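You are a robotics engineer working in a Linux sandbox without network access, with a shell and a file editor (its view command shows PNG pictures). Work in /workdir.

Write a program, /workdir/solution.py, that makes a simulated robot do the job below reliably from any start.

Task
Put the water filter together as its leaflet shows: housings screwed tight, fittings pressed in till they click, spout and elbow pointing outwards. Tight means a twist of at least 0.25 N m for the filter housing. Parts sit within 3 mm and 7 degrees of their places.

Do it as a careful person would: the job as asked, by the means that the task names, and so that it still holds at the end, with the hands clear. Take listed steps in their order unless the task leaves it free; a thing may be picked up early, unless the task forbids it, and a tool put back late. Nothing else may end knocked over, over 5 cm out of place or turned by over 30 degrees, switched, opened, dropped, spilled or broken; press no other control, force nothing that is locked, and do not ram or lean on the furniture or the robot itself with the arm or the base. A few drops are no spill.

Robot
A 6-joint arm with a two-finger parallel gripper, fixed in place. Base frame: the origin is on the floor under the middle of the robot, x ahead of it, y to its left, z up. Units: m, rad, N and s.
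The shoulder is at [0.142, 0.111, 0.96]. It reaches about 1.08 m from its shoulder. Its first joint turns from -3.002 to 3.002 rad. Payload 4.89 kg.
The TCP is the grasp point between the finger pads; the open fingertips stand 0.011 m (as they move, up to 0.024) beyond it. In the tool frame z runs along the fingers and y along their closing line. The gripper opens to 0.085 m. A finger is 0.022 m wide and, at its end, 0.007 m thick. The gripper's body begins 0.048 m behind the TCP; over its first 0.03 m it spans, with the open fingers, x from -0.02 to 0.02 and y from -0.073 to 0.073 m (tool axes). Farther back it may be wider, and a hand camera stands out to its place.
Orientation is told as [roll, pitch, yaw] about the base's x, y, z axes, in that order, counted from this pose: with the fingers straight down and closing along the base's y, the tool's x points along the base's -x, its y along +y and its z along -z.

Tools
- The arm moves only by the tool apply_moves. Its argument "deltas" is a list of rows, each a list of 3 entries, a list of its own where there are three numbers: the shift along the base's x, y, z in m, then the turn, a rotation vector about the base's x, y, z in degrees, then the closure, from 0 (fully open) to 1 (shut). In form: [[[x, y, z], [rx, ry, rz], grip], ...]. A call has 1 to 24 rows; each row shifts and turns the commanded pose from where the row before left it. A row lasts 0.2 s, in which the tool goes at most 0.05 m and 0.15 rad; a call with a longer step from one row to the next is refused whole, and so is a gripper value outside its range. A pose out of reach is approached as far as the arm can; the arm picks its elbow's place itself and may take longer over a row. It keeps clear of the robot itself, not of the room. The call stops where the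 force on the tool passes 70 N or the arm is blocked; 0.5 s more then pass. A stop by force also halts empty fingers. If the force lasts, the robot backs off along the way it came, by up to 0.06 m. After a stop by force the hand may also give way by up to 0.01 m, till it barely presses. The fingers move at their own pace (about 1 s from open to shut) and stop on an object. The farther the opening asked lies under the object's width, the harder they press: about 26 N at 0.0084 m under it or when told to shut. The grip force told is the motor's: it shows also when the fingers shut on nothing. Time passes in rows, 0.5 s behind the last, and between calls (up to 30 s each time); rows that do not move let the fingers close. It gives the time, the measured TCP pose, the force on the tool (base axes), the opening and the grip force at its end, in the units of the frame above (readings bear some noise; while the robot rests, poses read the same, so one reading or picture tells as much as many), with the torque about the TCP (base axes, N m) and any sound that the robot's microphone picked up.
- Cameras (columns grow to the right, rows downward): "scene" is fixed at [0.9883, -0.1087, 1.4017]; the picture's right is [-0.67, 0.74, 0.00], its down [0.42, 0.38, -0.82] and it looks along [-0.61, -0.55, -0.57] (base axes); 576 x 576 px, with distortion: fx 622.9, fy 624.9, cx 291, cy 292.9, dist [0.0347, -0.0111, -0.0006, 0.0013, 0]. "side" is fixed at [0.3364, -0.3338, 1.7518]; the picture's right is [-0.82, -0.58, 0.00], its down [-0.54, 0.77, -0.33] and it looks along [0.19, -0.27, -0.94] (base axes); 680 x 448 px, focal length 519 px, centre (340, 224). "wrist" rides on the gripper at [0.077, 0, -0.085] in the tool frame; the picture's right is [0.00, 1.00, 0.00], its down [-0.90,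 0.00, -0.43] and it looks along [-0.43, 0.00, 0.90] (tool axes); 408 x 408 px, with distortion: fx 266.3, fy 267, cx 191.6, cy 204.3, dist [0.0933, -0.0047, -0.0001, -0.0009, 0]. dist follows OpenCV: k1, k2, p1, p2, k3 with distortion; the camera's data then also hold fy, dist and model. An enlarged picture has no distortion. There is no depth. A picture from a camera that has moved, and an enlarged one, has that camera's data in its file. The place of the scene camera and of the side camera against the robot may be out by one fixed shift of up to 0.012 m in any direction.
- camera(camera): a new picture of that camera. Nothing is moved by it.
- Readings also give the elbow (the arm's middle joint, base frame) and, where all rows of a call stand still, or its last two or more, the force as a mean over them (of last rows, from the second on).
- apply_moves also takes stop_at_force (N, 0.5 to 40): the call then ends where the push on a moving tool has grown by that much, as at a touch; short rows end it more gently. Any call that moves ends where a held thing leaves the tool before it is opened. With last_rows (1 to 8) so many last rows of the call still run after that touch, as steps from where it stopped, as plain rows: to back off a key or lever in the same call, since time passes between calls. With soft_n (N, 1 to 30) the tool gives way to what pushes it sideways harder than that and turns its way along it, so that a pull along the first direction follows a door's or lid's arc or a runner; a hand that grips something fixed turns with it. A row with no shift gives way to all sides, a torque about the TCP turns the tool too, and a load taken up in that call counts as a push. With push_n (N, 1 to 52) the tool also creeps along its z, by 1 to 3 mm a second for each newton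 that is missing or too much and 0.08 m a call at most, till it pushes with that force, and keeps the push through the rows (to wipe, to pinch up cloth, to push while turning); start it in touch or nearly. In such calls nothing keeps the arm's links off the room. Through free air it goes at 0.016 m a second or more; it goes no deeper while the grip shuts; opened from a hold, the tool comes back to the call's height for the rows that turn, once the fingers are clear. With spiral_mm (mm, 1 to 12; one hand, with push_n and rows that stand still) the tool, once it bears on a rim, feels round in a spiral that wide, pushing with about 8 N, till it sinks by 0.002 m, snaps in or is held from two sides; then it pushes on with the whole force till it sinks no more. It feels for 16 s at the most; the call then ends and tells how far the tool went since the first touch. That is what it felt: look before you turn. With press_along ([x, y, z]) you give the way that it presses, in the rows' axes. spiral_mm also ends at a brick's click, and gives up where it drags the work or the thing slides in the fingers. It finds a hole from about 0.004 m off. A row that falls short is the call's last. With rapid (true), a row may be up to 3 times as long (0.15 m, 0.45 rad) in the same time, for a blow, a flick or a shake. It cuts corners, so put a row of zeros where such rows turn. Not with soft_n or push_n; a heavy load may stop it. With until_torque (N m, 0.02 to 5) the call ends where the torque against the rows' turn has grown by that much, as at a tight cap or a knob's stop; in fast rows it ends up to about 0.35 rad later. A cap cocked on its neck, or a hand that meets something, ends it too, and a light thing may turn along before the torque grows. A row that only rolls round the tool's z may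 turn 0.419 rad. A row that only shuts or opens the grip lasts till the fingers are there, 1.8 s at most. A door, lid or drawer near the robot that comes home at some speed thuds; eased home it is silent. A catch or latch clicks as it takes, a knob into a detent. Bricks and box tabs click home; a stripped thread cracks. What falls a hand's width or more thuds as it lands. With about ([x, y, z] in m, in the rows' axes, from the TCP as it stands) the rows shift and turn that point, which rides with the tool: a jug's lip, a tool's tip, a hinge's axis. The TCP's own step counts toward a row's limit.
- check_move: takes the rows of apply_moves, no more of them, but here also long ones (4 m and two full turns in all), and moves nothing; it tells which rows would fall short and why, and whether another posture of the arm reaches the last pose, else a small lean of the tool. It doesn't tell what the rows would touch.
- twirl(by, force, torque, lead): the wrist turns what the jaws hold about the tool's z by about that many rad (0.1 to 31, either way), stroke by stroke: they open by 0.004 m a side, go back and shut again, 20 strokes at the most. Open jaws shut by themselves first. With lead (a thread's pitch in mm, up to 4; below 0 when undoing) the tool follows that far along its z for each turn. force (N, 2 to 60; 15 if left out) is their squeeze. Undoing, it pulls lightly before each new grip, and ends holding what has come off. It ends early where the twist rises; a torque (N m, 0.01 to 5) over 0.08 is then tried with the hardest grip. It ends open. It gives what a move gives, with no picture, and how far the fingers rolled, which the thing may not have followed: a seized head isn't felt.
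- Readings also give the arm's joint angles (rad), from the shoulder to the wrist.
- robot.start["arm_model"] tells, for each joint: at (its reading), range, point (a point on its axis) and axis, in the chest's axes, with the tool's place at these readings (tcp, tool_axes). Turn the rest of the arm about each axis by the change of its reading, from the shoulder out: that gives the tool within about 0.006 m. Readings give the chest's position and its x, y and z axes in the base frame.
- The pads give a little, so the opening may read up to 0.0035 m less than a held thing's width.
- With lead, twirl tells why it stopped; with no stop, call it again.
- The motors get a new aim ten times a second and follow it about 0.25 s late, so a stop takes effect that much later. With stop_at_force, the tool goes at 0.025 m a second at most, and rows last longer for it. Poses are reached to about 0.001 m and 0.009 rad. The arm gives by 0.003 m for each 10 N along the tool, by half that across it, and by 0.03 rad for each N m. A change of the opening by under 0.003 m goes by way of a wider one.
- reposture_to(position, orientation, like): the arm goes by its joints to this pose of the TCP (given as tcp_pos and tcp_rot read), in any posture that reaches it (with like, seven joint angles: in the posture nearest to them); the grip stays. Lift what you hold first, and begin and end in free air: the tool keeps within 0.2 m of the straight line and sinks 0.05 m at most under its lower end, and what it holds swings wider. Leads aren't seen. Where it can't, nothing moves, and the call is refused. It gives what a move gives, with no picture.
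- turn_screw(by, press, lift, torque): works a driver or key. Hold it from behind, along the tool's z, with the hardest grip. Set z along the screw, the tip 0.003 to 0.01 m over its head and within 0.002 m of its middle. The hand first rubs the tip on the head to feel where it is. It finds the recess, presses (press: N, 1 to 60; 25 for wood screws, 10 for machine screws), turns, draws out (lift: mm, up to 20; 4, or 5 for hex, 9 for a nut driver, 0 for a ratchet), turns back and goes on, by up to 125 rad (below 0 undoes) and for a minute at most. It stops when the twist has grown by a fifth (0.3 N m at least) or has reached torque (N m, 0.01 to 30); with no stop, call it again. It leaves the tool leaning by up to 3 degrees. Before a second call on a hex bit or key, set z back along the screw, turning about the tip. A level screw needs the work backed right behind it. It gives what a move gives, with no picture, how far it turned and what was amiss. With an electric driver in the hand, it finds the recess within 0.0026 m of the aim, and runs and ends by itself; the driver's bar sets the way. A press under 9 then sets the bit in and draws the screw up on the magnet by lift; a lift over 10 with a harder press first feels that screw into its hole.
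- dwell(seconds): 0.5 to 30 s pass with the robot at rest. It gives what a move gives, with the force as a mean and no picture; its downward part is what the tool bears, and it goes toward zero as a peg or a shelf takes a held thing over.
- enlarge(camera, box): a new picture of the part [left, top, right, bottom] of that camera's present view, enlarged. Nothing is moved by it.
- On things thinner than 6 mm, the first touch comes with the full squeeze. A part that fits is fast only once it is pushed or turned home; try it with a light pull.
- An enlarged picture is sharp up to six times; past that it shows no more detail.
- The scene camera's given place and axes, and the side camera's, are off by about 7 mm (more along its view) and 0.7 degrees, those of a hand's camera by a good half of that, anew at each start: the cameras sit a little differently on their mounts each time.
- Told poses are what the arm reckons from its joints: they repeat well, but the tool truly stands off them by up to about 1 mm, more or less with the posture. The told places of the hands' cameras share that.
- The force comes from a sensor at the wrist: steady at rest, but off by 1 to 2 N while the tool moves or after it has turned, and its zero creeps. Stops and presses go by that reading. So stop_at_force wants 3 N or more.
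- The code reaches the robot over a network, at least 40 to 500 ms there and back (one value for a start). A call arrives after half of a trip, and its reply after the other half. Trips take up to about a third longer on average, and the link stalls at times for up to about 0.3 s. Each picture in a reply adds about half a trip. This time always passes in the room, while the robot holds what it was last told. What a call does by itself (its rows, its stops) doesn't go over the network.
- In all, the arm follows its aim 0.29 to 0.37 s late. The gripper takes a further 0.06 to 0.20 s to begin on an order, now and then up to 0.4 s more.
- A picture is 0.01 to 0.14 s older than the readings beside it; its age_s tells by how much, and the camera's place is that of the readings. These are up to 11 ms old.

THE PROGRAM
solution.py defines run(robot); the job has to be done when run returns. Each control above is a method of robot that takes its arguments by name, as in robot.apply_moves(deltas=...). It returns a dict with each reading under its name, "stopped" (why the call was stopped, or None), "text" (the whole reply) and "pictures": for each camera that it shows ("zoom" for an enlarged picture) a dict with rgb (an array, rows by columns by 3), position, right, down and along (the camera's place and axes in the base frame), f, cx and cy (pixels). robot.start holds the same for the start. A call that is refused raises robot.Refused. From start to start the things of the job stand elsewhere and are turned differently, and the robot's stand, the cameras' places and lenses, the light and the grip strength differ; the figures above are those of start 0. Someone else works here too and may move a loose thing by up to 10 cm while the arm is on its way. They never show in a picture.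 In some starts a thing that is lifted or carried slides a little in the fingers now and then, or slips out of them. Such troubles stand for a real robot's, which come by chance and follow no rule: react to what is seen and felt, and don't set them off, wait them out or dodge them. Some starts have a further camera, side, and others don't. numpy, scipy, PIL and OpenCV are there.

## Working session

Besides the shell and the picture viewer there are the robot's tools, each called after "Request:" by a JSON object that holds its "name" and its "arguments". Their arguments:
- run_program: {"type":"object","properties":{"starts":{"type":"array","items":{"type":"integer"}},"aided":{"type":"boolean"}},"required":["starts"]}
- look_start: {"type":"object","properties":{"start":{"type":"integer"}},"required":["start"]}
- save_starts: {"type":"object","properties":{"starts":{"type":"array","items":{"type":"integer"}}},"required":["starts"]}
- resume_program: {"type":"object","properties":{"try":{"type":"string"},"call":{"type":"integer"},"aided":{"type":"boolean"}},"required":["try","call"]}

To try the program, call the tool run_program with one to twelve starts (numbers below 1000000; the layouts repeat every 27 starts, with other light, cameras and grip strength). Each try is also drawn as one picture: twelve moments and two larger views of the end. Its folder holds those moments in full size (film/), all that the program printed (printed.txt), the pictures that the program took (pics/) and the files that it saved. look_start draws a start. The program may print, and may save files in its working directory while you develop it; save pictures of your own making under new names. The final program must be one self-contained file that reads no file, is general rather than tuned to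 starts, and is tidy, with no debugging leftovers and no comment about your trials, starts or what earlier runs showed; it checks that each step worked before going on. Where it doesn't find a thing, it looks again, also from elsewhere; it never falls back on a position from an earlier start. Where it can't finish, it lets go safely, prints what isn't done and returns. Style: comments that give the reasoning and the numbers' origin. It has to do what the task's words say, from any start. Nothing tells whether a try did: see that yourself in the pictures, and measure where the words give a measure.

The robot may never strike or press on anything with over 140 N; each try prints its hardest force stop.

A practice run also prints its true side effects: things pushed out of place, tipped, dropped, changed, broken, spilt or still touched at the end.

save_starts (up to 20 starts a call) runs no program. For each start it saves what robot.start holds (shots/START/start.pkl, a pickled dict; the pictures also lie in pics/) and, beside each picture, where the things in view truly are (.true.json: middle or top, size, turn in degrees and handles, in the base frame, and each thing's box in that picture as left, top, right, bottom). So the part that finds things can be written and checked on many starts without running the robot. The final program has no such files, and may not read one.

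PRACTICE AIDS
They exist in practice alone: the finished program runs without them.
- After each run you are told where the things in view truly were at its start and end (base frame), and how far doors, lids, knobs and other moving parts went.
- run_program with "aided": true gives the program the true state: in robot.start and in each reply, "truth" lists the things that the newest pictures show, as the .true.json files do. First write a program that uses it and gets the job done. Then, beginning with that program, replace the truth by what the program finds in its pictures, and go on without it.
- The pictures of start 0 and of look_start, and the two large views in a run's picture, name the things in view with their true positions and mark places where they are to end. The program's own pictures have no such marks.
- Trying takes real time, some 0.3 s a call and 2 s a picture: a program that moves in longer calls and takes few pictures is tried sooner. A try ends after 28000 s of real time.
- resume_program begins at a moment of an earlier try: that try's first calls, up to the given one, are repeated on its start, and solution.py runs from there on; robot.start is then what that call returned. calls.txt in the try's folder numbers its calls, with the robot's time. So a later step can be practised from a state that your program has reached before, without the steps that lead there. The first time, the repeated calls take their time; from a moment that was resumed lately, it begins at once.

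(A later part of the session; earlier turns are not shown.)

```bash
cd /workdir/dev; cat p4_a_bench.py
```

```text
# --------------------------------------------------------------------------
# The bench: where everything is
# --------------------------------------------------------------------------

# The loose things, tall ones first since they hide the others.
LOOSE = [HOUSING] * 3 + list(CARTRIDGES.values()) + [BLOCK, SPOUT, METER, VALVE, STOPPER, ELBOW] \
    + [BUNG] * 3 + [SEAL] * 3
MOVED_BY = 0.10  # how far someone else may move a loose thing
# The workplace in the rack's frame (mm), with +y towards the base: the spots to look
# at, which cover the mat and its rim, and the usual place of the board of rods.
SURVEY = ((-330, 50), (-330, 280), (-50, 300), (230, 280), (230, 50), (-50, 30))
RODS_AT = (-388, 198)
# What the other jobs keep beside the mat, as (x range, y range, top).
FURNITURE = [((-900, -470), (-80, 700), 70), ((-455, -405), (15, 75), 22), ((410, 900), (-80, 700), 170)]
# The x ranges in which the leaflets may stand. They lean back from y = 390 on.
LEAFLETS, LEAFLET_FOOT = ((-900, -430), (-350, 225), (400, 900)), 390
# A true thing's support is over 0.5 in nearly all views, a false one's under 0.4.
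# A close-up of a part in its true rest mostly gives 0.7 and more.
CLEAR, FOUND, GONE = 0.65, 0.42, 0.25


class Bench:
    """Keeps the poses of the fixtures and of all loose things up to date."""

    def __init__(self, arm):
        self.arm = arm
        self.base, self.rack, self.rods = Thing(BASE), Thing(RACK), Thing(RODS)
        self.things = [Thing(kind) for kind in LOOSE]
        self.block = self.things[LOOSE.index(BLOCK)]
        self.held = None
        self.refuted = []  # (kind, spot) where a close look showed no such thing
        self.mishaps = []  # tool poses that have led to trouble with the present part

    def known(self, without=()):
        return [thing for thing in [self.base, self.rack, self.rods] + self.things
                if thing.pose is not None and thing is not self.held and thing not in without]

    def lost(self):
        return [thing for thing in self.things if thing.pose is None]

    def loose(self):
        return [thing for thing in self.known() if thing in self.things and not thing.mounted]

    def neighbours(self, thing, spot):
        """The other loose parts within the hand's width of a spot, nearest first."""
        near = [other for other in self.loose() if other is not thing and other.kind.grips
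                and norm((other.centre - spot)[:2]) < 0.13]
        return sorted(near, key=lambda other: norm((other.centre - spot)[:2]))

    def on_top(self, thing, pose):
        """The loose parts that lie on or over a part at that pose."""
        found = []
        for other in self.neighbours(thing, pose[:3, 3]):
            column = Obstacles()
            column.add_thing(other)
            # A seal on its way up catches under any head that it so much as grazes.
            overhangs = thing.kind is SEAL and other.kind.stem and tilt(other.pose) < 150 * DEG
            least = 1 * MM if overhangs else -1.5 * MM
            if other.heights[1] > pose[2, 3] and column.gap(moved_balls(pose, thing.kind.balls)) < least:
                found.append(other)
        return found

    # ---- Moving about

    def furniture(self):
        """Boxes for what stands round the mat, with the leaflets as flights of steps.
        A part that lies level with a leaflet shows that the leaflet ends before it."""
        boxes = list(FURNITURE)
        for left, right in LEAFLETS:
            for thing in self.loose():
                x, y, _ = place(inv(self.rack.pose) @ thing.pose, thing.kind.solids[0].points).T / MM
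                if y.max() > LEAFLET_FOOT + 15 and left < x.mean() < right:
                    left, right = (left, x.min() - 20) if x.mean() > (left + right) / 2 else (x.max() + 20, right)
            boxes += [((left, right), (LEAFLET_FOOT + 15 * k, 700), 30 + 30 * k) for k in range(9)]
        return boxes

    def obstacles(self, without=()):
        """All that is known to be in the hand's way."""
        found = Obstacles()
        for thing in self.known(without):
            found.add_thing(thing)
        if self.rack.pose is not None:
            for (x0, x1), (y0, y1), top in self.furniture():
                found.add(self.rack.pose @ at_mm((x0 + x1) / 2, (y0 + y1) / 2),
                          (x1 - x0) / 2 * MM, (y1 - y0) / 2 * MM, 0, TABLE + top * MM)
        return found

    def whereabouts(self, moved_by=0.0):
        """Where the loose things could be if someone has moved them that far. A lost
        thing could be anywhere, even on a fixture, so it counts as a blanket."""
        found = Obstacles()
        for thing in self.loose():
            if thing.kind is not SPOUT:
                found.add(frame(thing.centre), 0, 0, moved_by + 30 * MM, thing.heights[1])
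        for thing in self.lost():
            found.add(frame(), 1.5, 1.5, 0, TABLE + BLOCK_TOP * MM + thing.kind.height)
        return found

    def way(self, pose, load=None):
        """Rows to a pose, if possible above all that may have been moved, or None."""
        load = hand_balls(self.arm.opening) if load is None else load
        obstacles = self.obstacles()
        for wary in (self.whereabouts(MOVED_BY), self.whereabouts(), None):
            rows = self.arm.route(pose, obstacles, load, wary)
            if rows:
                return rows
        return None

    def go(self, pose, load=None):
        rows = self.way(pose, load)
        stopped = self.arm.follow(rows) if rows else 'found no free way for the arm'
        if stopped:
            raise Trouble(stopped)

    def viewpoints(self, target, distance, slant, unlike):
        """Free tool poses that show a target from that distance, best first. The
        line of sight should be `slant` off the vertical, and the camera should be
        turned otherwise than in the views `unlike`. Until it is known where the wall
        and its lamps are, the hand stays on the near side of the target."""
        linkage = self.arm.linkage
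        now, away = linkage.joints(self.arm.pose), unit((target - linkage.shoulder) * (1, 1, 0))
        ranked = []
        for yaw, pitch in itertools.product(range(0, 360, 15), (37, 25, 12, 0, -12, -25)):
            tool = frame(yaw=yaw * DEG, pitch=pitch * DEG) @ DOWN
            camera = tool @ CAMERA
            sight = camera[:3, :3] @ unit(np.array([0, -0.2, 1]))  # clear of the fingers
            tool = shifted(tool, target - distance * sight - camera[:3, 3])
            angles = linkage.allowed(tool)
            if angles is not None and (linkage.lamp is not None or (tool[:3, 3] - target) @ away < 30 * MM):
                alike = sum(max(0, 0.35 + 0.65 * camera[:3, 0] @ view.axes[:, 0]) ** 2 for view in unlike)
                cost = (abs(math.acos(-sight[2]) - slant) + 0.4 * alike
                        + (0.05 * np.abs(angles - now).max() if now is not None else 0))
                ranked.append((cost, len(ranked), tool, angles))
        obstacles, blanket, hand = self.obstacles(), self.whereabouts(), hand_balls(self.arm.opening)
        for _, _, tool, angles in sorted(ranked):
            balls = np.vstack(self.arm.body(tool, angles, hand))
            if min(obstacles.gap(balls), blanket.gap(balls), over_table(balls)) > 20 * MM:
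                yield tool

    def look(self, target, distance, span=None, slant=0.0, unlike=(), at=None):
        """A picture of a target, `span` wide if that is given, from where most of the
        thing `at` shows. Where no viewpoint is free, it is taken from farther off."""
        others = self.cover(target, [at])
        for least, far in itertools.product((0.7, 0), distance * np.array([1, 1.2, 1.45, 1.75, 2.1])):
            for tool in itertools.islice(self.viewpoints(target, far, slant, unlike), 40):
                if at and 1 - hidden((tool @ CAMERA)[:3, 3], place(at.pose, at.kind.balls[:, :3]),
                                     others).mean() < least:
                    continue
                if self.way(tool):
                    self.go(tool)
                    return self.arm.picture(target, span)
        raise Trouble('found no viewpoint')

    # ---- The first look round

    def guess_base(self):
        """Where the fixed cameras see the base, or else the spot they are aimed at."""
        pictures = self.arm.robot.start['pictures']
        views = [View(pictures[name]) for name in ('scene', 'side') if name in pictures]
        for view in views:
            pose = find_base(view)
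            if pose is not None:
                return pose[:3, 3]
        return views[0].on_level(views[0].middle, TABLE)

    def find_fixtures(self):
        """Find the base and the rack from high up; returns the views taken."""
        guess = self.guess_base()
        for spot in np.vstack([guess, guess + circle(200, 0, count=6)]):
            views = [self.look(spot, 0.48)]
            self.base.pose = find_base(views[0])
            if self.base.pose is not None:
                break
        else:
            raise Trouble('found no filter base')
        for _ in range(4):
            views.append(self.look(self.base.pose[:3, 3], 0.48, unlike=views))
            self.rack.pose = find_rack(views, self.base.pose)
            if self.rack.pose is not None:
                self.arm.linkage.lamp = place(self.rack.pose, LAMP_AT)
                return views
        raise Trouble('found no rack')

    def survey_views(self, shift=(0, 0), distance=0.40):
        views = []
        for spot in np.add(SURVEY, shift):
            views.append(self.look(place(self.rack.pose, (*spot * MM, 0)), distance, unlike=views[-1:]))
        return views

    def tune_camera(self, views):
        arm = self.arm
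        arm.mount, self.base.pose = calibrate(views, self.base.pose, posed(self.loose()))
        for view in views:
            view.correct(arm.mount, view.gains)
        arm.gains = white_gains(views, self.base.pose)
        for view in views:
            view.correct(arm.mount, arm.gains)
        self.rack.pose = self.weigh(views, RACK, self.rack.pose, [self.rack], span=25 * MM)[1]

    def explore(self):
        """Find everything, and calibrate the hand camera on the base."""
        views = self.find_fixtures() + self.survey_views()
        self.tune_camera(views)
        usual = self.rack.pose @ at_mm(*RODS_AT)
        score, self.rods.pose = self.weigh(views, RODS, usual, span=50 * MM)
        if score < GONE:
            self.rods.pose = usual
        self.search(self.whole_plan(views), closely=False)
        # Views from nearer by tell a shift of the camera from a tilt.
        near = []
        for _ in range(3):
            near.append(self.look(self.base.centre, 0.22, slant=15 * DEG, unlike=near))
        self.tune_camera(views + near)
        self.search(self.whole_plan(views))
        self.recover()

    def follow_base(self):
        """Find the base anew, since it is free to slide, and take the mounted parts along."""
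        base, views = self.base, []
        for _ in range(2):
            views.append(self.look(base.centre, 0.27, 0.33, 12 * DEG, views, base))
        score, pose = self.weigh(views, BASE, base.pose, [base], span=20 * MM)
        if score < FOUND:
            views.append(self.look(base.centre, 0.40))
            seed = find_base(views[-1])
            score, pose = self.weigh(views, BASE, base.pose if seed is None else seed, [base], span=20 * MM)
        if score > FOUND:
            motion = pose @ inv(base.pose)
            for thing in [base] + [thing for thing in self.things if thing.mounted]:
                thing.pose = motion @ thing.pose

    # ---- Finding things

    def cover(self, spot, without=()):
        """The solids that may hide something at a spot, from up to 55 degrees off the vertical."""
        return posed(thing for thing in self.known(without) if norm((thing.centre - spot)[:2])
                     < thing.kind.radius + max(0.12, 1.4 * (thing.heights[1] - spot[2])))

    def weigh(self, views, kind, seed, without=(), sigma=ON_FLAT, span=4 * MM):
        """The support for a thing near a seed pose and its fitted pose, from the
        views that show it best."""
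        middle = place(seed, kind.centre)
        others = self.cover(middle, without)
        shares = [outline(view, kind, seed, others)[2] * view.scale(middle) ** 0.3
                  if view.inside(view.project(middle), -20) else 0 for view in views]
        chosen = [views[index] for index in np.argsort(shares)[::-1][:4] if shares[index] > 0.4 * max(shares)]
        if not chosen:
            return 0.0, seed
        pose = slide(chosen[0], kind, seed, span, others)[1]
        pose = refine(chosen, kind, pose, sigma, others, (6, 4, 3, 2))
        return support(chosen, kind, pose, others), pose

    def sunk(self, kind, pose):
        """Points of a thing at a pose, and how deep they would be in the bench or a fixture.
        The stem of a standing part is left out, since it may be in a hole."""
        fixtures = Obstacles()
        for thing in self.known([thing for thing in self.loose() if thing is not self.block]):
            fixtures.add_thing(thing)
        points = kind.balls[:, :3]
        if kind.stem and stands(pose):
            points = np.vstack([points[points[:, 2] > kind.stem], kind.stem * UP])
        points = place(pose, points)
        return points, fixtures.sunk(points)

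    def propped(self, kind, pose):
        """How a long thing would lie if one end of it is on a low fixture: tipped so that
        all of it is borne and its middle is as low as can be. A list of one pose, or none."""
        points, depths = self.sunk(kind, pose)
        if not 3 * MM < depths.max() < (BLOCK_TOP + 5) * MM:
            return []
        middle = points.mean(axis=0)
        plane = np.column_stack([np.ones(len(points)), (points - middle)[:, :2]])
        rise, along_x, along_y = linprog((1, 0, 0), -plane, -depths, bounds=(-0.4, 0.4)).x
        return [twist(rise * UP, (along_y, -along_x, 0), middle) @ pose]

    def lodgings(self, kind, pose):
        """The poses in which a thing that seems to rest there on the bench may truly
        be: on the bench, on a fixture, or hung by its shoulder in a hole or on an edge."""
        pose = shifted(pose, (TABLE - place(pose, kind.points)[:, 2].min()) * UP)
        if kind.radius > 40 * MM and abs(pose[2, 2]) < 0.5:
            return [pose] + self.propped(kind, pose)
        for fixture in self.known([thing for thing in self.things if thing is not self.block]):
            half_x, half_y, top = fixture.kind.solids[0].points.max(axis=0)
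            x, y, _ = place(inv(fixture.pose), place(pose, kind.centre))
            outside = max(abs(x) - half_x, abs(y) - half_y)
            if outside > 12 * MM or fixture.kind is kind:
                continue
            if kind is BLOCK or fixture is self.base and any(
                    math.hypot(x / MM - u, y / MM - v) < radius
                    for sites, radius in ((NECKS, 24), (PORTS, 13)) for u, v in sites.values()):
                return []
            lifts = [lift for lift, may in ((0.0, outside > -4 * MM), (top, outside < 4 * MM)) if may]
            if kind.stem and tilt(pose) < 0.1 and (outside > 0 or fixture is not self.base):
                lifts.append(top - kind.stem)
            return [shifted(pose, lift * UP) for lift in lifts]
        return [pose]

    def candidates(self, plan, kind, count, without=()):
        """(support, pose) of the likeliest things of a kind in a plan, best first."""
        attitudes = kind.attitudes[kind is SPOUT:]  # the spout cannot stand by itself
        seeds = [pose for attitude in attitudes for seed in plan.seeds(kind, attitude, count)
                 for pose in self.lodgings(kind, seed)]
        found = [self.weigh(plan.views, kind, seed, without) for seed in seeds]
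        if kind is SPOUT and self.block.pose is not None:
            found += self.leanings(plan.views, place(self.block.pose, BLOCK_TOP * MM * UP), without)
        return sorted(found, key=lambda entry: -entry[0])

    def strays(self, views, kind):
        """(support, pose) of the likeliest places where a thing may have fallen on the base,
        best first. There it can lean at any slant, on the bench, the plate, a neck or a cartridge."""
        if kind.is_round:
            attitudes = [(pitch, 0) for pitch in range(0, 181 if ON_HEAD in kind.attitudes else 91, 30)]
        else:
            attitudes = [ON_SIDE, (-90, 0), *itertools.product((-45, 0, 45), range(0, 360, 45))]
        found = []
        for level in (0, PLATE_TOP, 45) + (NECK_TOP + CARTRIDGE_TOP - 5,) * (kind is BUNG):
            plan = Plan(views, self.base.pose @ at_mm(0, 0, level), 0.16 + kind.radius, 0.09 + kind.radius)
            seeds = [seed for attitude in attitudes for seed in plan.seeds(kind, attitude, 1 + LOOSE.count(kind))]
            found += [self.weigh(views, kind, seed, sigma=FREE) for seed in seeds
                      if not self.ruled_out(kind, seed, slack=12 * MM)]
        return sorted((entry for entry in found if not self.ruled_out(kind, entry[1])), key=lambda entry: -entry[0])

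    def whole_plan(self, views):
        return Plan(views, self.rack.pose @ at_mm(-60, 170), 0.50, 0.28)

    def ruled_out(self, kind, pose, without=(), slack=6 * MM):
        """Whether a pose is sunk in a fixture, afloat in the air, or taken by something else.
        What seems to stand on its head over a hole of the rack has the same outline as
        what hangs in that hole."""
        balls = moved_balls(pose, kind.balls)
        if kind.grips and (self.sunk(kind, pose)[1].max() > slack
                           or over_table(balls) > slack and self.obstacles(without).gap(balls) > slack):
            return True
        middle = place(pose, kind.centre)
        x, y, _ = place(inv(self.rack.pose), middle) / MM
        if tilt(pose) > 160 * DEG and any(math.hypot(x - hole, y) < 4 for hole in WIDE_HOLES + NARROW_HOLES):
            return True
        if any(x0 < x < x1 and y0 < y < y1 for (x0, x1), (y0, y1), _ in FURNITURE):
            return True
        for thing in self.known([self.base, self.rack, self.rods, *without]):
            nested = kind is not thing.kind and ({kind, thing.kind} & {SEAL, BLOCK, SPOUT}
                                                 or kind is HOUSING and thing.mounted)
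            if not nested and norm(thing.centre - middle) < 0.45 * (kind.radius + thing.kind.radius):
                return True
        return False

    def search(self, plan, closely=True, fallen=False):
        """Give the lost things the best places that a plan shows for them. `closely`
        takes in doubtful places too, and has every place stand up to a close look.
        The spout always gets one: it is the tallest part and the faintest."""
        for kind in dict.fromkeys(thing.kind for thing in self.lost()):
            wanted = [thing for thing in self.lost() if thing.kind is kind]
            places = self.candidates(plan, kind, 3 + LOOSE.count(kind))
            clear = [pose for score, pose in places if score > CLEAR and not self.ruled_out(kind, pose)]
            if fallen and kind not in (BLOCK, SPOUT) and not clear:
                places = sorted(places + self.strays(plan.views, kind)[:6], key=lambda entry: -entry[0])
            for score, pose in places:
                middle = place(pose, kind.centre)
                refuted = any(other is kind and norm(spot - middle) < 12 * MM for other, spot in self.refuted)
                if wanted and score > (GONE if closely and not refuted else FOUND) and not self.ruled_out(kind, pose):
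                    wanted[-1].pose = self.study(Thing(kind, pose)) if closely or kind is SPOUT else pose
                    if wanted[-1].pose is None:
                        self.refuted.append((kind, middle))
                    else:
                        wanted.pop()

    def check(self, views):
        """Mark as lost the loose things that the views should show but do not, and return
        them. One that has been missed twice is taken to be just hard to see."""
        missing = []
        for thing in self.loose():
            others = self.cover(thing.centre, [thing])
            showing = [view for view in views if view.inside(view.project(thing.centre))
                       and unit(view.eye - thing.centre)[2] > math.cos(55 * DEG)
                       and outline(view, thing.kind, thing.pose, others)[2] > 0.6]
            if showing and thing.missed < 2 and self.weigh(showing, thing.kind, thing.pose, [thing])[0] < GONE:
                thing.was_at, thing.pose = thing.centre, None
                thing.missed += 1
                missing.append(thing)
        return missing

    def recover(self, needed=None):
        """Find whatever has newly got lost or is `needed`: about its last place, then all
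        over the bench, then from other viewpoints. A fall may have upset its neighbours."""
        if not any(thing.was_at is not None or needed in (None, thing.kind) for thing in self.lost()):
            return
        for thing in self.lost():
            if thing.pose is None and thing.was_at is not None:
                spot, views = np.append(thing.was_at[:2], TABLE), []
                for _ in range(2):
                    views.append(self.look(spot, 0.30, slant=12 * DEG, unlike=views))
                self.check(views)
                self.search(Plan(views, frame(spot), 0.17, 0.17), fallen=True)
        for shift, distance in (((-60, 40), 0.36), ((60, -50), 0.33), ((0, 0), 0.33)):
            if self.lost():
                views = self.survey_views(shift, distance)
                self.check(views)
                self.search(self.whole_plan(views), fallen=True)
        for thing in self.lost():
            thing.was_at = None
        self.refuted = []

    def confirm(self, thing):
        thing.was_at, thing.pose = thing.centre, self.study(thing)
        if thing.pose is None:
            raise Trouble(f'the {thing.kind.name} is not where it was')

    def guesses(self, views, thing):
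        """(support, pose) from trying each rest at each turn, about where a thing seems to be."""
        kind, others, found = thing.kind, self.cover(thing.centre, [thing]), []
        for rest in kind.rests:
            yaws = [0] if kind.is_round and abs(rest[2, 2]) > 0.99 else range(0, 360, 20)
            tries = [slide(view, kind, pose, 12 * MM, others) for yaw in yaws for view in views
                     for pose in self.lodgings(kind, frame(thing.centre, yaw * DEG) @ rest)]
            tries.sort(key=lambda entry: -entry[0])
            found += [self.weigh(views, kind, pose, [thing]) for _, pose in tries[:4]]
        return found

    def leanings(self, views, rim, without):
        """(support, pose) of the spout as it may stand in a hole with that rim. Its bow is
        sought at each turn, which tells how it leans; its own weight tips it by up to 10 degrees."""
        tries, pivot = [], STEM * MM * UP
        for yaw, pitch in itertools.product(range(0, 360, 10), (1, 8)):
            pose = frame(rim, yaw * DEG, pitch * DEG) @ frame(-pivot)
            for view in views:
                score, seen = slide(view, SPOUT_BOW, pose, 25 * MM)
                tries.append((score, swung(pose, pivot, SPOUT_BOW.centre[2] * UP, (seen - pose)[:3, 3])))
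        poses = [pose for _, pose in sorted(tries, key=lambda entry: -entry[0])[:30]]
        poses.sort(key=lambda pose: -sum(slide(view, SPOUT, pose, 2 * MM)[0] for view in views))
        return [self.weigh(views, SPOUT, pose, without, LEANING, 0) for pose in poses[:6]]

    def study(self, thing):
        """A thing's exact pose from two close-ups, or None if they do not show it there."""
        kind, middle = thing.kind, thing.centre
        span, views = 2.6 * kind.radius + 40 * MM, []
        for _ in range(2):
            views.append(self.look(middle, 0.19 + kind.radius, span, 22 * DEG, views, at=thing))
        plan = Plan(views, frame((*middle[:2], thing.heights[0])), 0.5 * span, 0.5 * span, span / 110)

        def possible(entries):
            return sorted((entry for entry in entries if not self.ruled_out(kind, entry[1], [thing])
                           and norm(place(entry[1], kind.centre) - middle) < kind.radius + 15 * MM),
                          key=lambda entry: -entry[0])

        found = possible(self.candidates(plan, kind, 2, [thing]) + [self.weigh(views, kind, thing.pose, [thing])])
        if kind is SPOUT and stands(thing.pose):
            found += self.leanings(views, place(thing.pose, STEM * MM * UP), [thing])
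        elif not found or found[0][0] < CLEAR:
            found += self.guesses(views, thing)
        # It may also lean on something, if that explains the pictures clearly better.
        for _, flat in possible(found)[:4]:
            in_hole = kind is SPOUT and stands(flat)
            score, pose = self.weigh(views, kind, flat, [thing], LEANING if in_hole else PROPPED, 0)
            before, after = place(flat, kind.points)[:, 2], place(pose, kind.points)[:, 2]
            if in_hole or all(abs(flat[2, 2] - rest[2, 2]) > 1e-5 for rest in kind.rests):
                found.append((score, pose))
            elif np.abs(after - before).max() > 2.5 * MM and after.min() > TABLE - 1 * MM:
                found.append((score - 0.06, pose))
        return next((pose for score, pose in possible(found) if score > FOUND), None)
```

```bash
cd /workdir/dev; cat p4_b_plan.py
```

```text
# --------------------------------------------------------------------------
# Planning: how to hold a part so that it can be both taken and set down
# --------------------------------------------------------------------------

# The hand always comes and goes straight down and up, so only the poses at the two
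# ends need checking. The arm is true to about 1 mm, and a fitted pose to 1 mm more.
SIDE_GAP, FLOOR_GAP = 2.5 * MM, 1.2 * MM
# The play between each open pad and the part, how far the hand backs out before it rises,
# and the cost of both, when taking a part and when letting go. Only the spout needs the
# later ones: fingers that close aslant on it need a wide play, and its bow overhangs them.
TAKING = ((6 * MM, 0.0, 0.0), (3.5 * MM, 0.0, 0.5), (15 * MM, 0.0, 0.3))
LEAVING = ((3.5 * MM, 0.0, 0.0), (15 * MM, 0.0, 0.3), (3.5 * MM, 55 * MM, 0.6))
LEANS = sorted({sign * lean for sign in (1, -1)
                for lean in (0, 8, 15, 22, 30, 38, 45, 53, 60, 75, 90, 105, 120, 128, 135, 150, 165, 180)})
EASY = 4.0  # a transfer that costs more than this is worth a detour
Hold = namedtuple('Hold', 'grip tool middle family cost')
End = namedtuple('End', 'cost pose play back')
Transfer = namedtuple('Transfer', 'cost hold source target seat')


class Seat:
    """A place for a part, at `offset` in a fixture's frame. The part has to go in
    by `depth` (mm) against up to `force`, and is looked at from the heights `stations`.
    It may point any way unless it is `aimed`."""

    def __init__(self, fixture, offset, depth=0.0, force=LIGHT, stations=(), aimed=False, clicks=False):
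        self.fixture, self.offset, self.depth, self.force = fixture, offset, depth * MM, force
        self.aimed, self.clicks, self.filled = aimed, clicks, False
        self.stations = [height * MM for height in (*stations, depth + 18)]

    @property
    def pose(self):
        return self.fixture.pose @ self.offset

    def turns(self, first=0.0):
        """This seat aimed eight ways, beginning with a turn of `first`."""
        return [Seat(self.fixture, self.offset @ frame(yaw=first + yaw * DEG), self.depth / MM, self.force, aimed=True)
                for yaw in range(0, 360, 45)]

    def poses(self, kind):
        """All the poses that would do for a part."""
        if self.aimed or kind.is_round:
            return likenesses(kind, self.pose)
        return [self.pose @ frame(yaw=yaw * DEG) for yaw in range(0, 360, 15)]


def likenesses(kind, pose):
    """A pose and its turns about a round part's axis, as far as the fingers, which
    close along the part's y, stay about level."""
    if not kind.is_round:
        return [pose]
    if abs(pose[2, 2]) > 0.95:
        return [pose @ frame(yaw=yaw * DEG) for yaw in range(0, 360, 15)]
    level = heading(pose[2, :2])
    return [pose @ frame(yaw=level), pose @ frame(yaw=level + math.pi)]


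def floor_under(kind, pose):
    """The height that the fingertips have to keep above. A stem may be in a hole."""
    return place(pose, kind.points)[:, 2].min() + (kind.stem if stands(pose) else 0.0)


def pinches(kind):
    """Grips across the outermost points of a lying part, from any side. They serve
    to fetch it out from beside a wall, where no finger fits for a proper grip."""
    found = []
    for rest, yaw in itertools.product(kind.lying, range(0, 180, 5)):
        turned = frame(yaw=yaw * DEG) @ rest
        points = place(turned, kind.points) / MM
        first, second = (points[np.abs(points[:, 1] - end) < 0.3].mean(axis=0)
                         for end in (points[:, 1].min(), points[:, 1].max()))
        along, width, rise = np.abs(second - first)
        # The line between the two points has to lie well within the friction's cone.
        if math.hypot(along, rise) < 0.35 * width and along < 12 and width < 60:
            middle = (*(first + second)[:2] / 2, min(first[2], second[2]))
            axes = inv(turned) @ frame(np.multiply(middle, MM), pitch=90 * DEG)
            found.append(Grip(round(width), -along / 2 - 2, along / 2 + 2, (0,), axes, LIGHT, along + 3.5))
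    return found


def stem_view(eye):
    """The cost of watching the spout's stem from a point: infinite where the bow gets in
    between, and growing as the view gets too end-on to tell the collar's edges apart."""
    bow = [(solid, np.eye(4)) for solid in SPOUT.solids[3:]]
    if hidden(eye, np.vstack([circle(25, 0, count=8), circle(10, 45, count=8)]), bow).any():
        return math.inf
    return max(0.0, 1 - norm(eye[:2]) / (75 * MM))


@lru_cache(maxsize=None)
def holds(kind):
    """All ways to hold a part. The tool leans about its closing line, and the middle
    of the grip lies `aside` of the pads' centre line and `depth` from their tips."""
    found = []
    asides, depths = lattice((0, -4, 4, -7, 7, -9.5, 9.5), (0, 0.7, 1.5, 2.2, 3, 4.5, 6, 8, 11, 15), (0,)).T[:2]
    for number, grip in enumerate([*kind.grips, *pinches(kind)]):
        line = place(grip.axes, np.outer(np.linspace(grip.low, grip.high, 25), UP))
        length, middle, tip = grip.high - grip.low, line.mean(axis=0), fingertip(grip.width)
        spots = np.column_stack([asides, 0 * asides, tip - depths])
        proper = number < len(kind.grips)
        for azimuth, lean in itertools.product(grip.azimuths[:1] if kind.is_round else grip.azimuths,
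                                              LEANS if proper else (-105, -90, -75, 75, 90, 105)):
            turned = grip.axes @ frame(yaw=azimuth * DEG, pitch=lean * DEG) @ DOWN
            view = stem_view(middle + turned[:3, :3] @ CAMERA[:3, 3]) if kind is SPOUT else 0.0
            if view == math.inf:
                continue
            x, _, z = (spots[:, None] + (line - middle) @ turned[:3, :3]).T
            contacts = length * np.mean((np.abs(x) < PAD_HALF) & (z < tip) & (z > tip - PAD_LENGTH), axis=0)
            # A long line of contact, well inside the pads, keeps a part from tipping or dropping.
            costs = 1.5 * (1 - contacts / length) + 30 * np.abs(asides) + 20 * np.maximum(0, 8 * MM - depths)
            costs += view + (0.3 * number if grip.bears > LIGHT else 1.5)
            for spot, cost in zip(spots[contacts > grip.cover], costs[contacts > grip.cover]):
                tool = shifted(turned, middle - turned[:3, :3] @ spot - turned[:3, 3])
                found.append(Hold(grip, tool, middle, (number, azimuth, lean, spot[0]), cost))
    return found


def headroom(kind, pose, hold):
    """How far the hand has to rise from a part for its fingertips to clear it."""
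    tips = place(pose @ hold.tool, [(x, 0, fingertip(hold.grip.width)) for x in (-PAD_HALF, PAD_HALF)])
    return place(pose, kind.points)[:, 2].max() - tips[:, 2].min() + 12 * MM


def passes(kind, pose, hold, play, back):
    """Whether the open hand, `back` from its grip, goes straight up past the part itself.
    Since the part's place is known well, the balls can do without their margin."""
    hand = moved_balls(pose @ hold.tool @ frame(-back * UP), hand_balls(hold.grip.width + 2 * play))
    hand[:, 3] = np.maximum(0, hand[:, 3] - 3 * MM)
    itself = Obstacles()
    itself.add_thing(Thing(kind, pose))
    return itself.gap(hand) > 1.5 * MM


@lru_cache(maxsize=None)
def hold_table(kind):
    """The holds' tool poses, widths, fingertip lengths and costs as arrays."""
    return [np.array(column) for column in zip(*(
        (hold.tool, hold.grip.width, fingertip(hold.grip.width), hold.cost) for hold in holds(kind)))]


def lean_cost(lean):
    return 0.4 * lean + 0.8 * lean ** 2


def least_lean(kind, poses, most):
    """For each hold, the least lean of the tool among the part's poses at which the
    fingertips stay off the floor; infinite if there is none up to `most`."""
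    tools, widths, tips, _ = hold_table(kind)
    least = np.full(len(tools), np.inf)
    for height_row, floor in {(tuple(pose[2].round(4)), round(floor_under(kind, pose), 4)) for pose in poses}:
        x, y, z, height = (np.array(height_row) @ tools).T
        lowest = height + z * tips - np.abs(x) * PAD_HALF - np.abs(y) * (widths / 2 + 7.5 * MM)
        lean = np.arccos(np.clip(-z, -1, 1))
        least = np.where((lowest > floor + FLOOR_GAP) & (lean < most), np.minimum(least, lean), least)
    return least


class Planner:
    """Chooses grasps and places for one thing, as if the things `without` were gone.
    Its costs are in arbitrary units; 1 is about a lean of 50 degrees, or a neighbour
    that is barely missed."""

    def __init__(self, bench, thing, without=()):
        self.bench, self.arm, self.thing, self.kind = bench, bench.arm, thing, thing.kind
        self.obstacles = bench.obstacles([thing, *without])
        self.ends = {}

    def strain(self, tool, balls, rise):
        """The cost of a tool pose for a hand of these balls; infinite where that pose,
        or the one `rise` above it, cannot be had."""
        linkage = self.arm.linkage
        angles = linkage.allowed(tool)
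        if angles is None or linkage.allowed(shifted(tool, rise * UP)) is None:
            return math.inf
        hand, arm = self.arm.body(tool, angles, balls)
        if min(over_table(hand) - FLOOR_GAP + 0.1 * MM, over_table(arm)) < 0:
            return math.inf
        hand[:, 2] += SIDE_GAP - FLOOR_GAP + 0.1 * MM
        gaps = np.minimum(self.obstacles.gaps(hand), self.obstacles.gaps(arm))
        if gaps.min(initial=1) < SIDE_GAP:
            return math.inf
        # A new try should differ from one that went wrong.
        repeats = sum(norm((tool - other)[:2, 3]) < 40 * MM and norm(turn_between(tool, other)) < 20 * DEG
                      for other in self.bench.mishaps)
        return (lean_cost(tilt(tool @ DOWN)) + np.sum(np.maximum(0, 1 - gaps / (15 * MM)) ** 2)
                + max(0.0, 0.6 - angles[2]) + 0.02 * abs(angles[5]) + 0.8 * repeats)

    def best_end(self, poses, hold, plays, rise=0.0):
        """The easiest End among the part's poses for a hold. The hand must be able to
        rise clear of the part, and at least by `rise`."""
        key = (poses[0].tobytes(), len(poses), id(hold), plays, rise)
        if key not in self.ends:
            rise, best = max(rise, headroom(self.kind, poses[0], hold)), End(math.inf, None, None, None)
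            for play, back, extra in plays:
                if (best.cost < extra + lean_cost(tilt(poses[0] @ hold.tool @ DOWN))
                        or self.kind is not SPOUT and play + back > 6 * MM):
                    continue
                costs = [self.strain(pose @ hold.tool, sweep(hold.grip.width, play, back), rise) for pose in poses]
                index = np.argmin(costs)
                if costs[index] + extra < best.cost and passes(self.kind, poses[index], hold, play, back):
                    best = End(costs[index] + extra, poses[index], play, back)
            self.ends[key] = best
        return self.ends[key]

    def transfer(self, seat, source=None, only=None):
        """The best Transfer of the part (as if at `source`) to a seat, or None. With no
        seat, the part is to stay where it is. `only` picks out the holds to try."""
        kind = self.kind
        sources = likenesses(kind, self.thing.pose if source is None else source)
        targets = seat.poses(kind) if seat else sources
        bounds = (hold_table(kind)[3] + lean_cost(least_lean(kind, sources, 62 * DEG))
                  + lean_cost(least_lean(kind, targets, 78 * DEG)))
        best, tried = Transfer(math.inf, None, None, None, seat), Counter()
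        for index in np.argsort(bounds):
            hold = holds(kind)[index]
            if bounds[index] >= best.cost:
                break
            too_weak = hold.grip.bears < (seat.force if seat else math.inf)
            if tried[hold.family] == 2 or too_weak or only and not only(hold):
                continue
            tried[hold.family] += 1
            start = end = self.best_end(sources, hold, TAKING)
            cost = hold.cost + start.cost
            if seat and cost < best.cost:
                end = self.best_end(targets, hold, LEAVING, seat.stations[0])
                cost += end.cost
            if cost < best.cost:
                best = Transfer(cost, hold, start, end, seat)
        return best if best.hold else None

    def free_spots(self):
        """Two roomy spots on the mat within easy reach, in the rack's frame."""
        ranked = []
        for spot in lattice(range(-250, 251, 20), range(50, 331, 20), (0,)):
            there = place(self.bench.rack.pose, spot)
            room = self.obstacles.gap(np.array([[*there, self.kind.radius + 10 * MM]]))
            reach = norm((there - self.arm.linkage.shoulder)[:2])
            if room > -5 * MM:
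                way = norm((there - self.thing.centre)[:2])
                ranked.append((0.5 * way - 10 * room + 3 * max(0.0, reach - 0.7, 0.5 - reach), *spot))
        spots = []
        for _, *spot in sorted(ranked):
            if len(spots) < 2 and all(norm(np.subtract(spot, other)) > 120 * MM for other in spots):
                spots.append(spot)
        return spots

    @cached_property
    def perches(self):
        """Seats where the part can stand upright for a while. The rack has holes for the
        parts with a stem, and the spout has its block."""
        bench, kind = self.bench, self.kind
        if not kind.stem:
            return [Seat(bench.rack, frame(spot)) for spot in self.free_spots()]
        sink = kind.stem / MM
        seats = [Seat(bench.rack, at_mm(x, 0, RACK_TOP - sink), sink, 6)
                 for x in (WIDE_HOLES if kind is BUNG else NARROW_HOLES)]
        if kind is SPOUT and bench.block.pose is not None:
            seats.append(Seat(bench.block, at_mm(0, 0, BLOCK_TOP - sink), sink, 6))
        obstacles = bench.obstacles([self.thing, bench.rack, bench.block])
        return [seat for seat in seats if obstacles.gap(np.array([[*seat.pose[:3, 3], 30 * MM]])) > 0]

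    def beds(self, rests):
        """Seats on the mat for the part in any of these rests, turned eight ways."""
        return [Seat(self.bench.rack, frame(spot, yaw * DEG) @ rest, aimed=True)
                for spot in self.free_spots() for rest in rests for yaw in range(0, 360, 45)]

    def options(self, seats, source=None):
        """The Transfers to these seats, best first. The spout's own block holds it best."""
        return sorted(filter(None, (self.transfer(seat, source) for seat in seats)),
                      key=lambda move: (move.seat.fixture.kind is not BLOCK, move.cost))

    def upright_way(self, seat, source=None):
        """(cost, first Transfer) of the part's way to its seat: straight there if that
        is easy, else by way of a stand for a new grip."""
        direct = self.transfer(seat, source)
        best = (direct.cost, direct) if direct else (math.inf, None)
        if best[0] > EASY:
            # The turn in which a part is easiest to stand there may not suit the next grip.
            turned = [] if self.kind.is_round else [turn for perch in self.perches for turn in perch.turns()]
            for seats in (self.perches, turned):
                for detour in self.options(seats, source):
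                    onward = self.transfer(seat, detour.target.pose)
                    if onward:
                        return min(best, (detour.cost + onward.cost, detour), key=lambda way: way[0])
        return best

    def towards(self, seat):
        """The next Transfer on the part's way to its seat, or None. A part that cannot
        be stood up from where it lies is first laid out in the open. One that stands on
        its head is let go at 112 degrees: it falls back only from beyond 124."""
        move = self.upright_way(seat)[1]
        if move:
            return move
        ways = []
        for detour in self.options(self.beds(self.kind.lying)):
            ways.append((detour.cost + self.upright_way(seat, detour.target.pose)[0], detour))
            if ways[-1][0] < detour.cost + EASY:
                break
        cost, move = min(ways, key=lambda way: way[0], default=(math.inf, None))
        if cost < math.inf:
            return move
        if tilt(self.thing.pose) > 150 * DEG:
            return next(iter(self.options(self.beds([self.kind.resting(112, 0)]))), None)
        return None

    def asides(self):
        """Transfers that get the part out of the way, best first. The spout may stay in
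        its hole, with its bow turned elsewhere."""
        seats, pose = [], self.thing.pose
        for seat in self.perches:
            if norm((seat.pose - pose)[:2, 3]) > 10 * MM:
                seats.append(seat)
            elif self.kind is SPOUT:
                seats += seat.turns(heading(pose[:3, 0]) - heading(seat.pose[:3, 0]))[1:]
        return self.options(seats) or self.options(self.beds(self.kind.rests))

    def drag(self):
        """(tool pose, shift) to pull a low part to where it has more room or is easier to
        reach, with the shut fingertips pressed on its top; None if there is no such way."""
        def room(shift):
            return self.obstacles.gap(moved_balls(shifted(pose, shift), self.kind.balls))

        def ease(shift):
            return room(shift) - max(0.8, norm((self.thing.centre + shift - self.arm.linkage.shoulder)[:2]))

        pose, stay, spots = self.thing.pose, np.zeros(3), []
        if np.ptp(self.thing.heights) > 60 * MM:
            return None
        points = place(pose, self.kind.points)
        for solid in self.kind.solids:
            own = place(pose, solid.points)
            crest = own[own[:, 2] > own[:, 2].max() - 0.5 * MM]
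            spots += [spot for spot in (crest.mean(axis=0), *crest[::len(crest) // 4 + 1])
                      if points[norm((points - spot)[:, :2], axis=1) < 14 * MM, 2].max(initial=0) < spot[2] + 3 * MM]
        tips = [frame(spot, yaw * DEG, pitch * DEG) @ DOWN @ frame(-fingertip(0) * UP)
                for spot in spots for pitch in (0, 20, -20, 40, -40) for yaw in range(0, 360, 30)]
        tips = [tool for tool in tips if self.strain(tool, hand_balls(0), 30 * MM) < math.inf]
        shifts = [shift for far in (15, 25, 40) for shift in circle(far, 0, count=12)
                  if min(room(shift * part) for part in (0.2, 0.5, 0.75)) > min(room(stay), 3 * MM) - 0.5 * MM
                  and ease(shift) > ease(stay) + 3 * MM]
        for shift in sorted(shifts, key=lambda shift: 0.1 * norm(shift) - ease(shift))[:8]:
            costs = [sum(self.strain(shifted(tool, part * shift), hand_balls(0), 30 * MM) for part in (0, 0.5, 1))
                     for tool in tips]
            if min(costs, default=math.inf) < math.inf:
                return tips[np.argmin(costs)], shift
        return None
```

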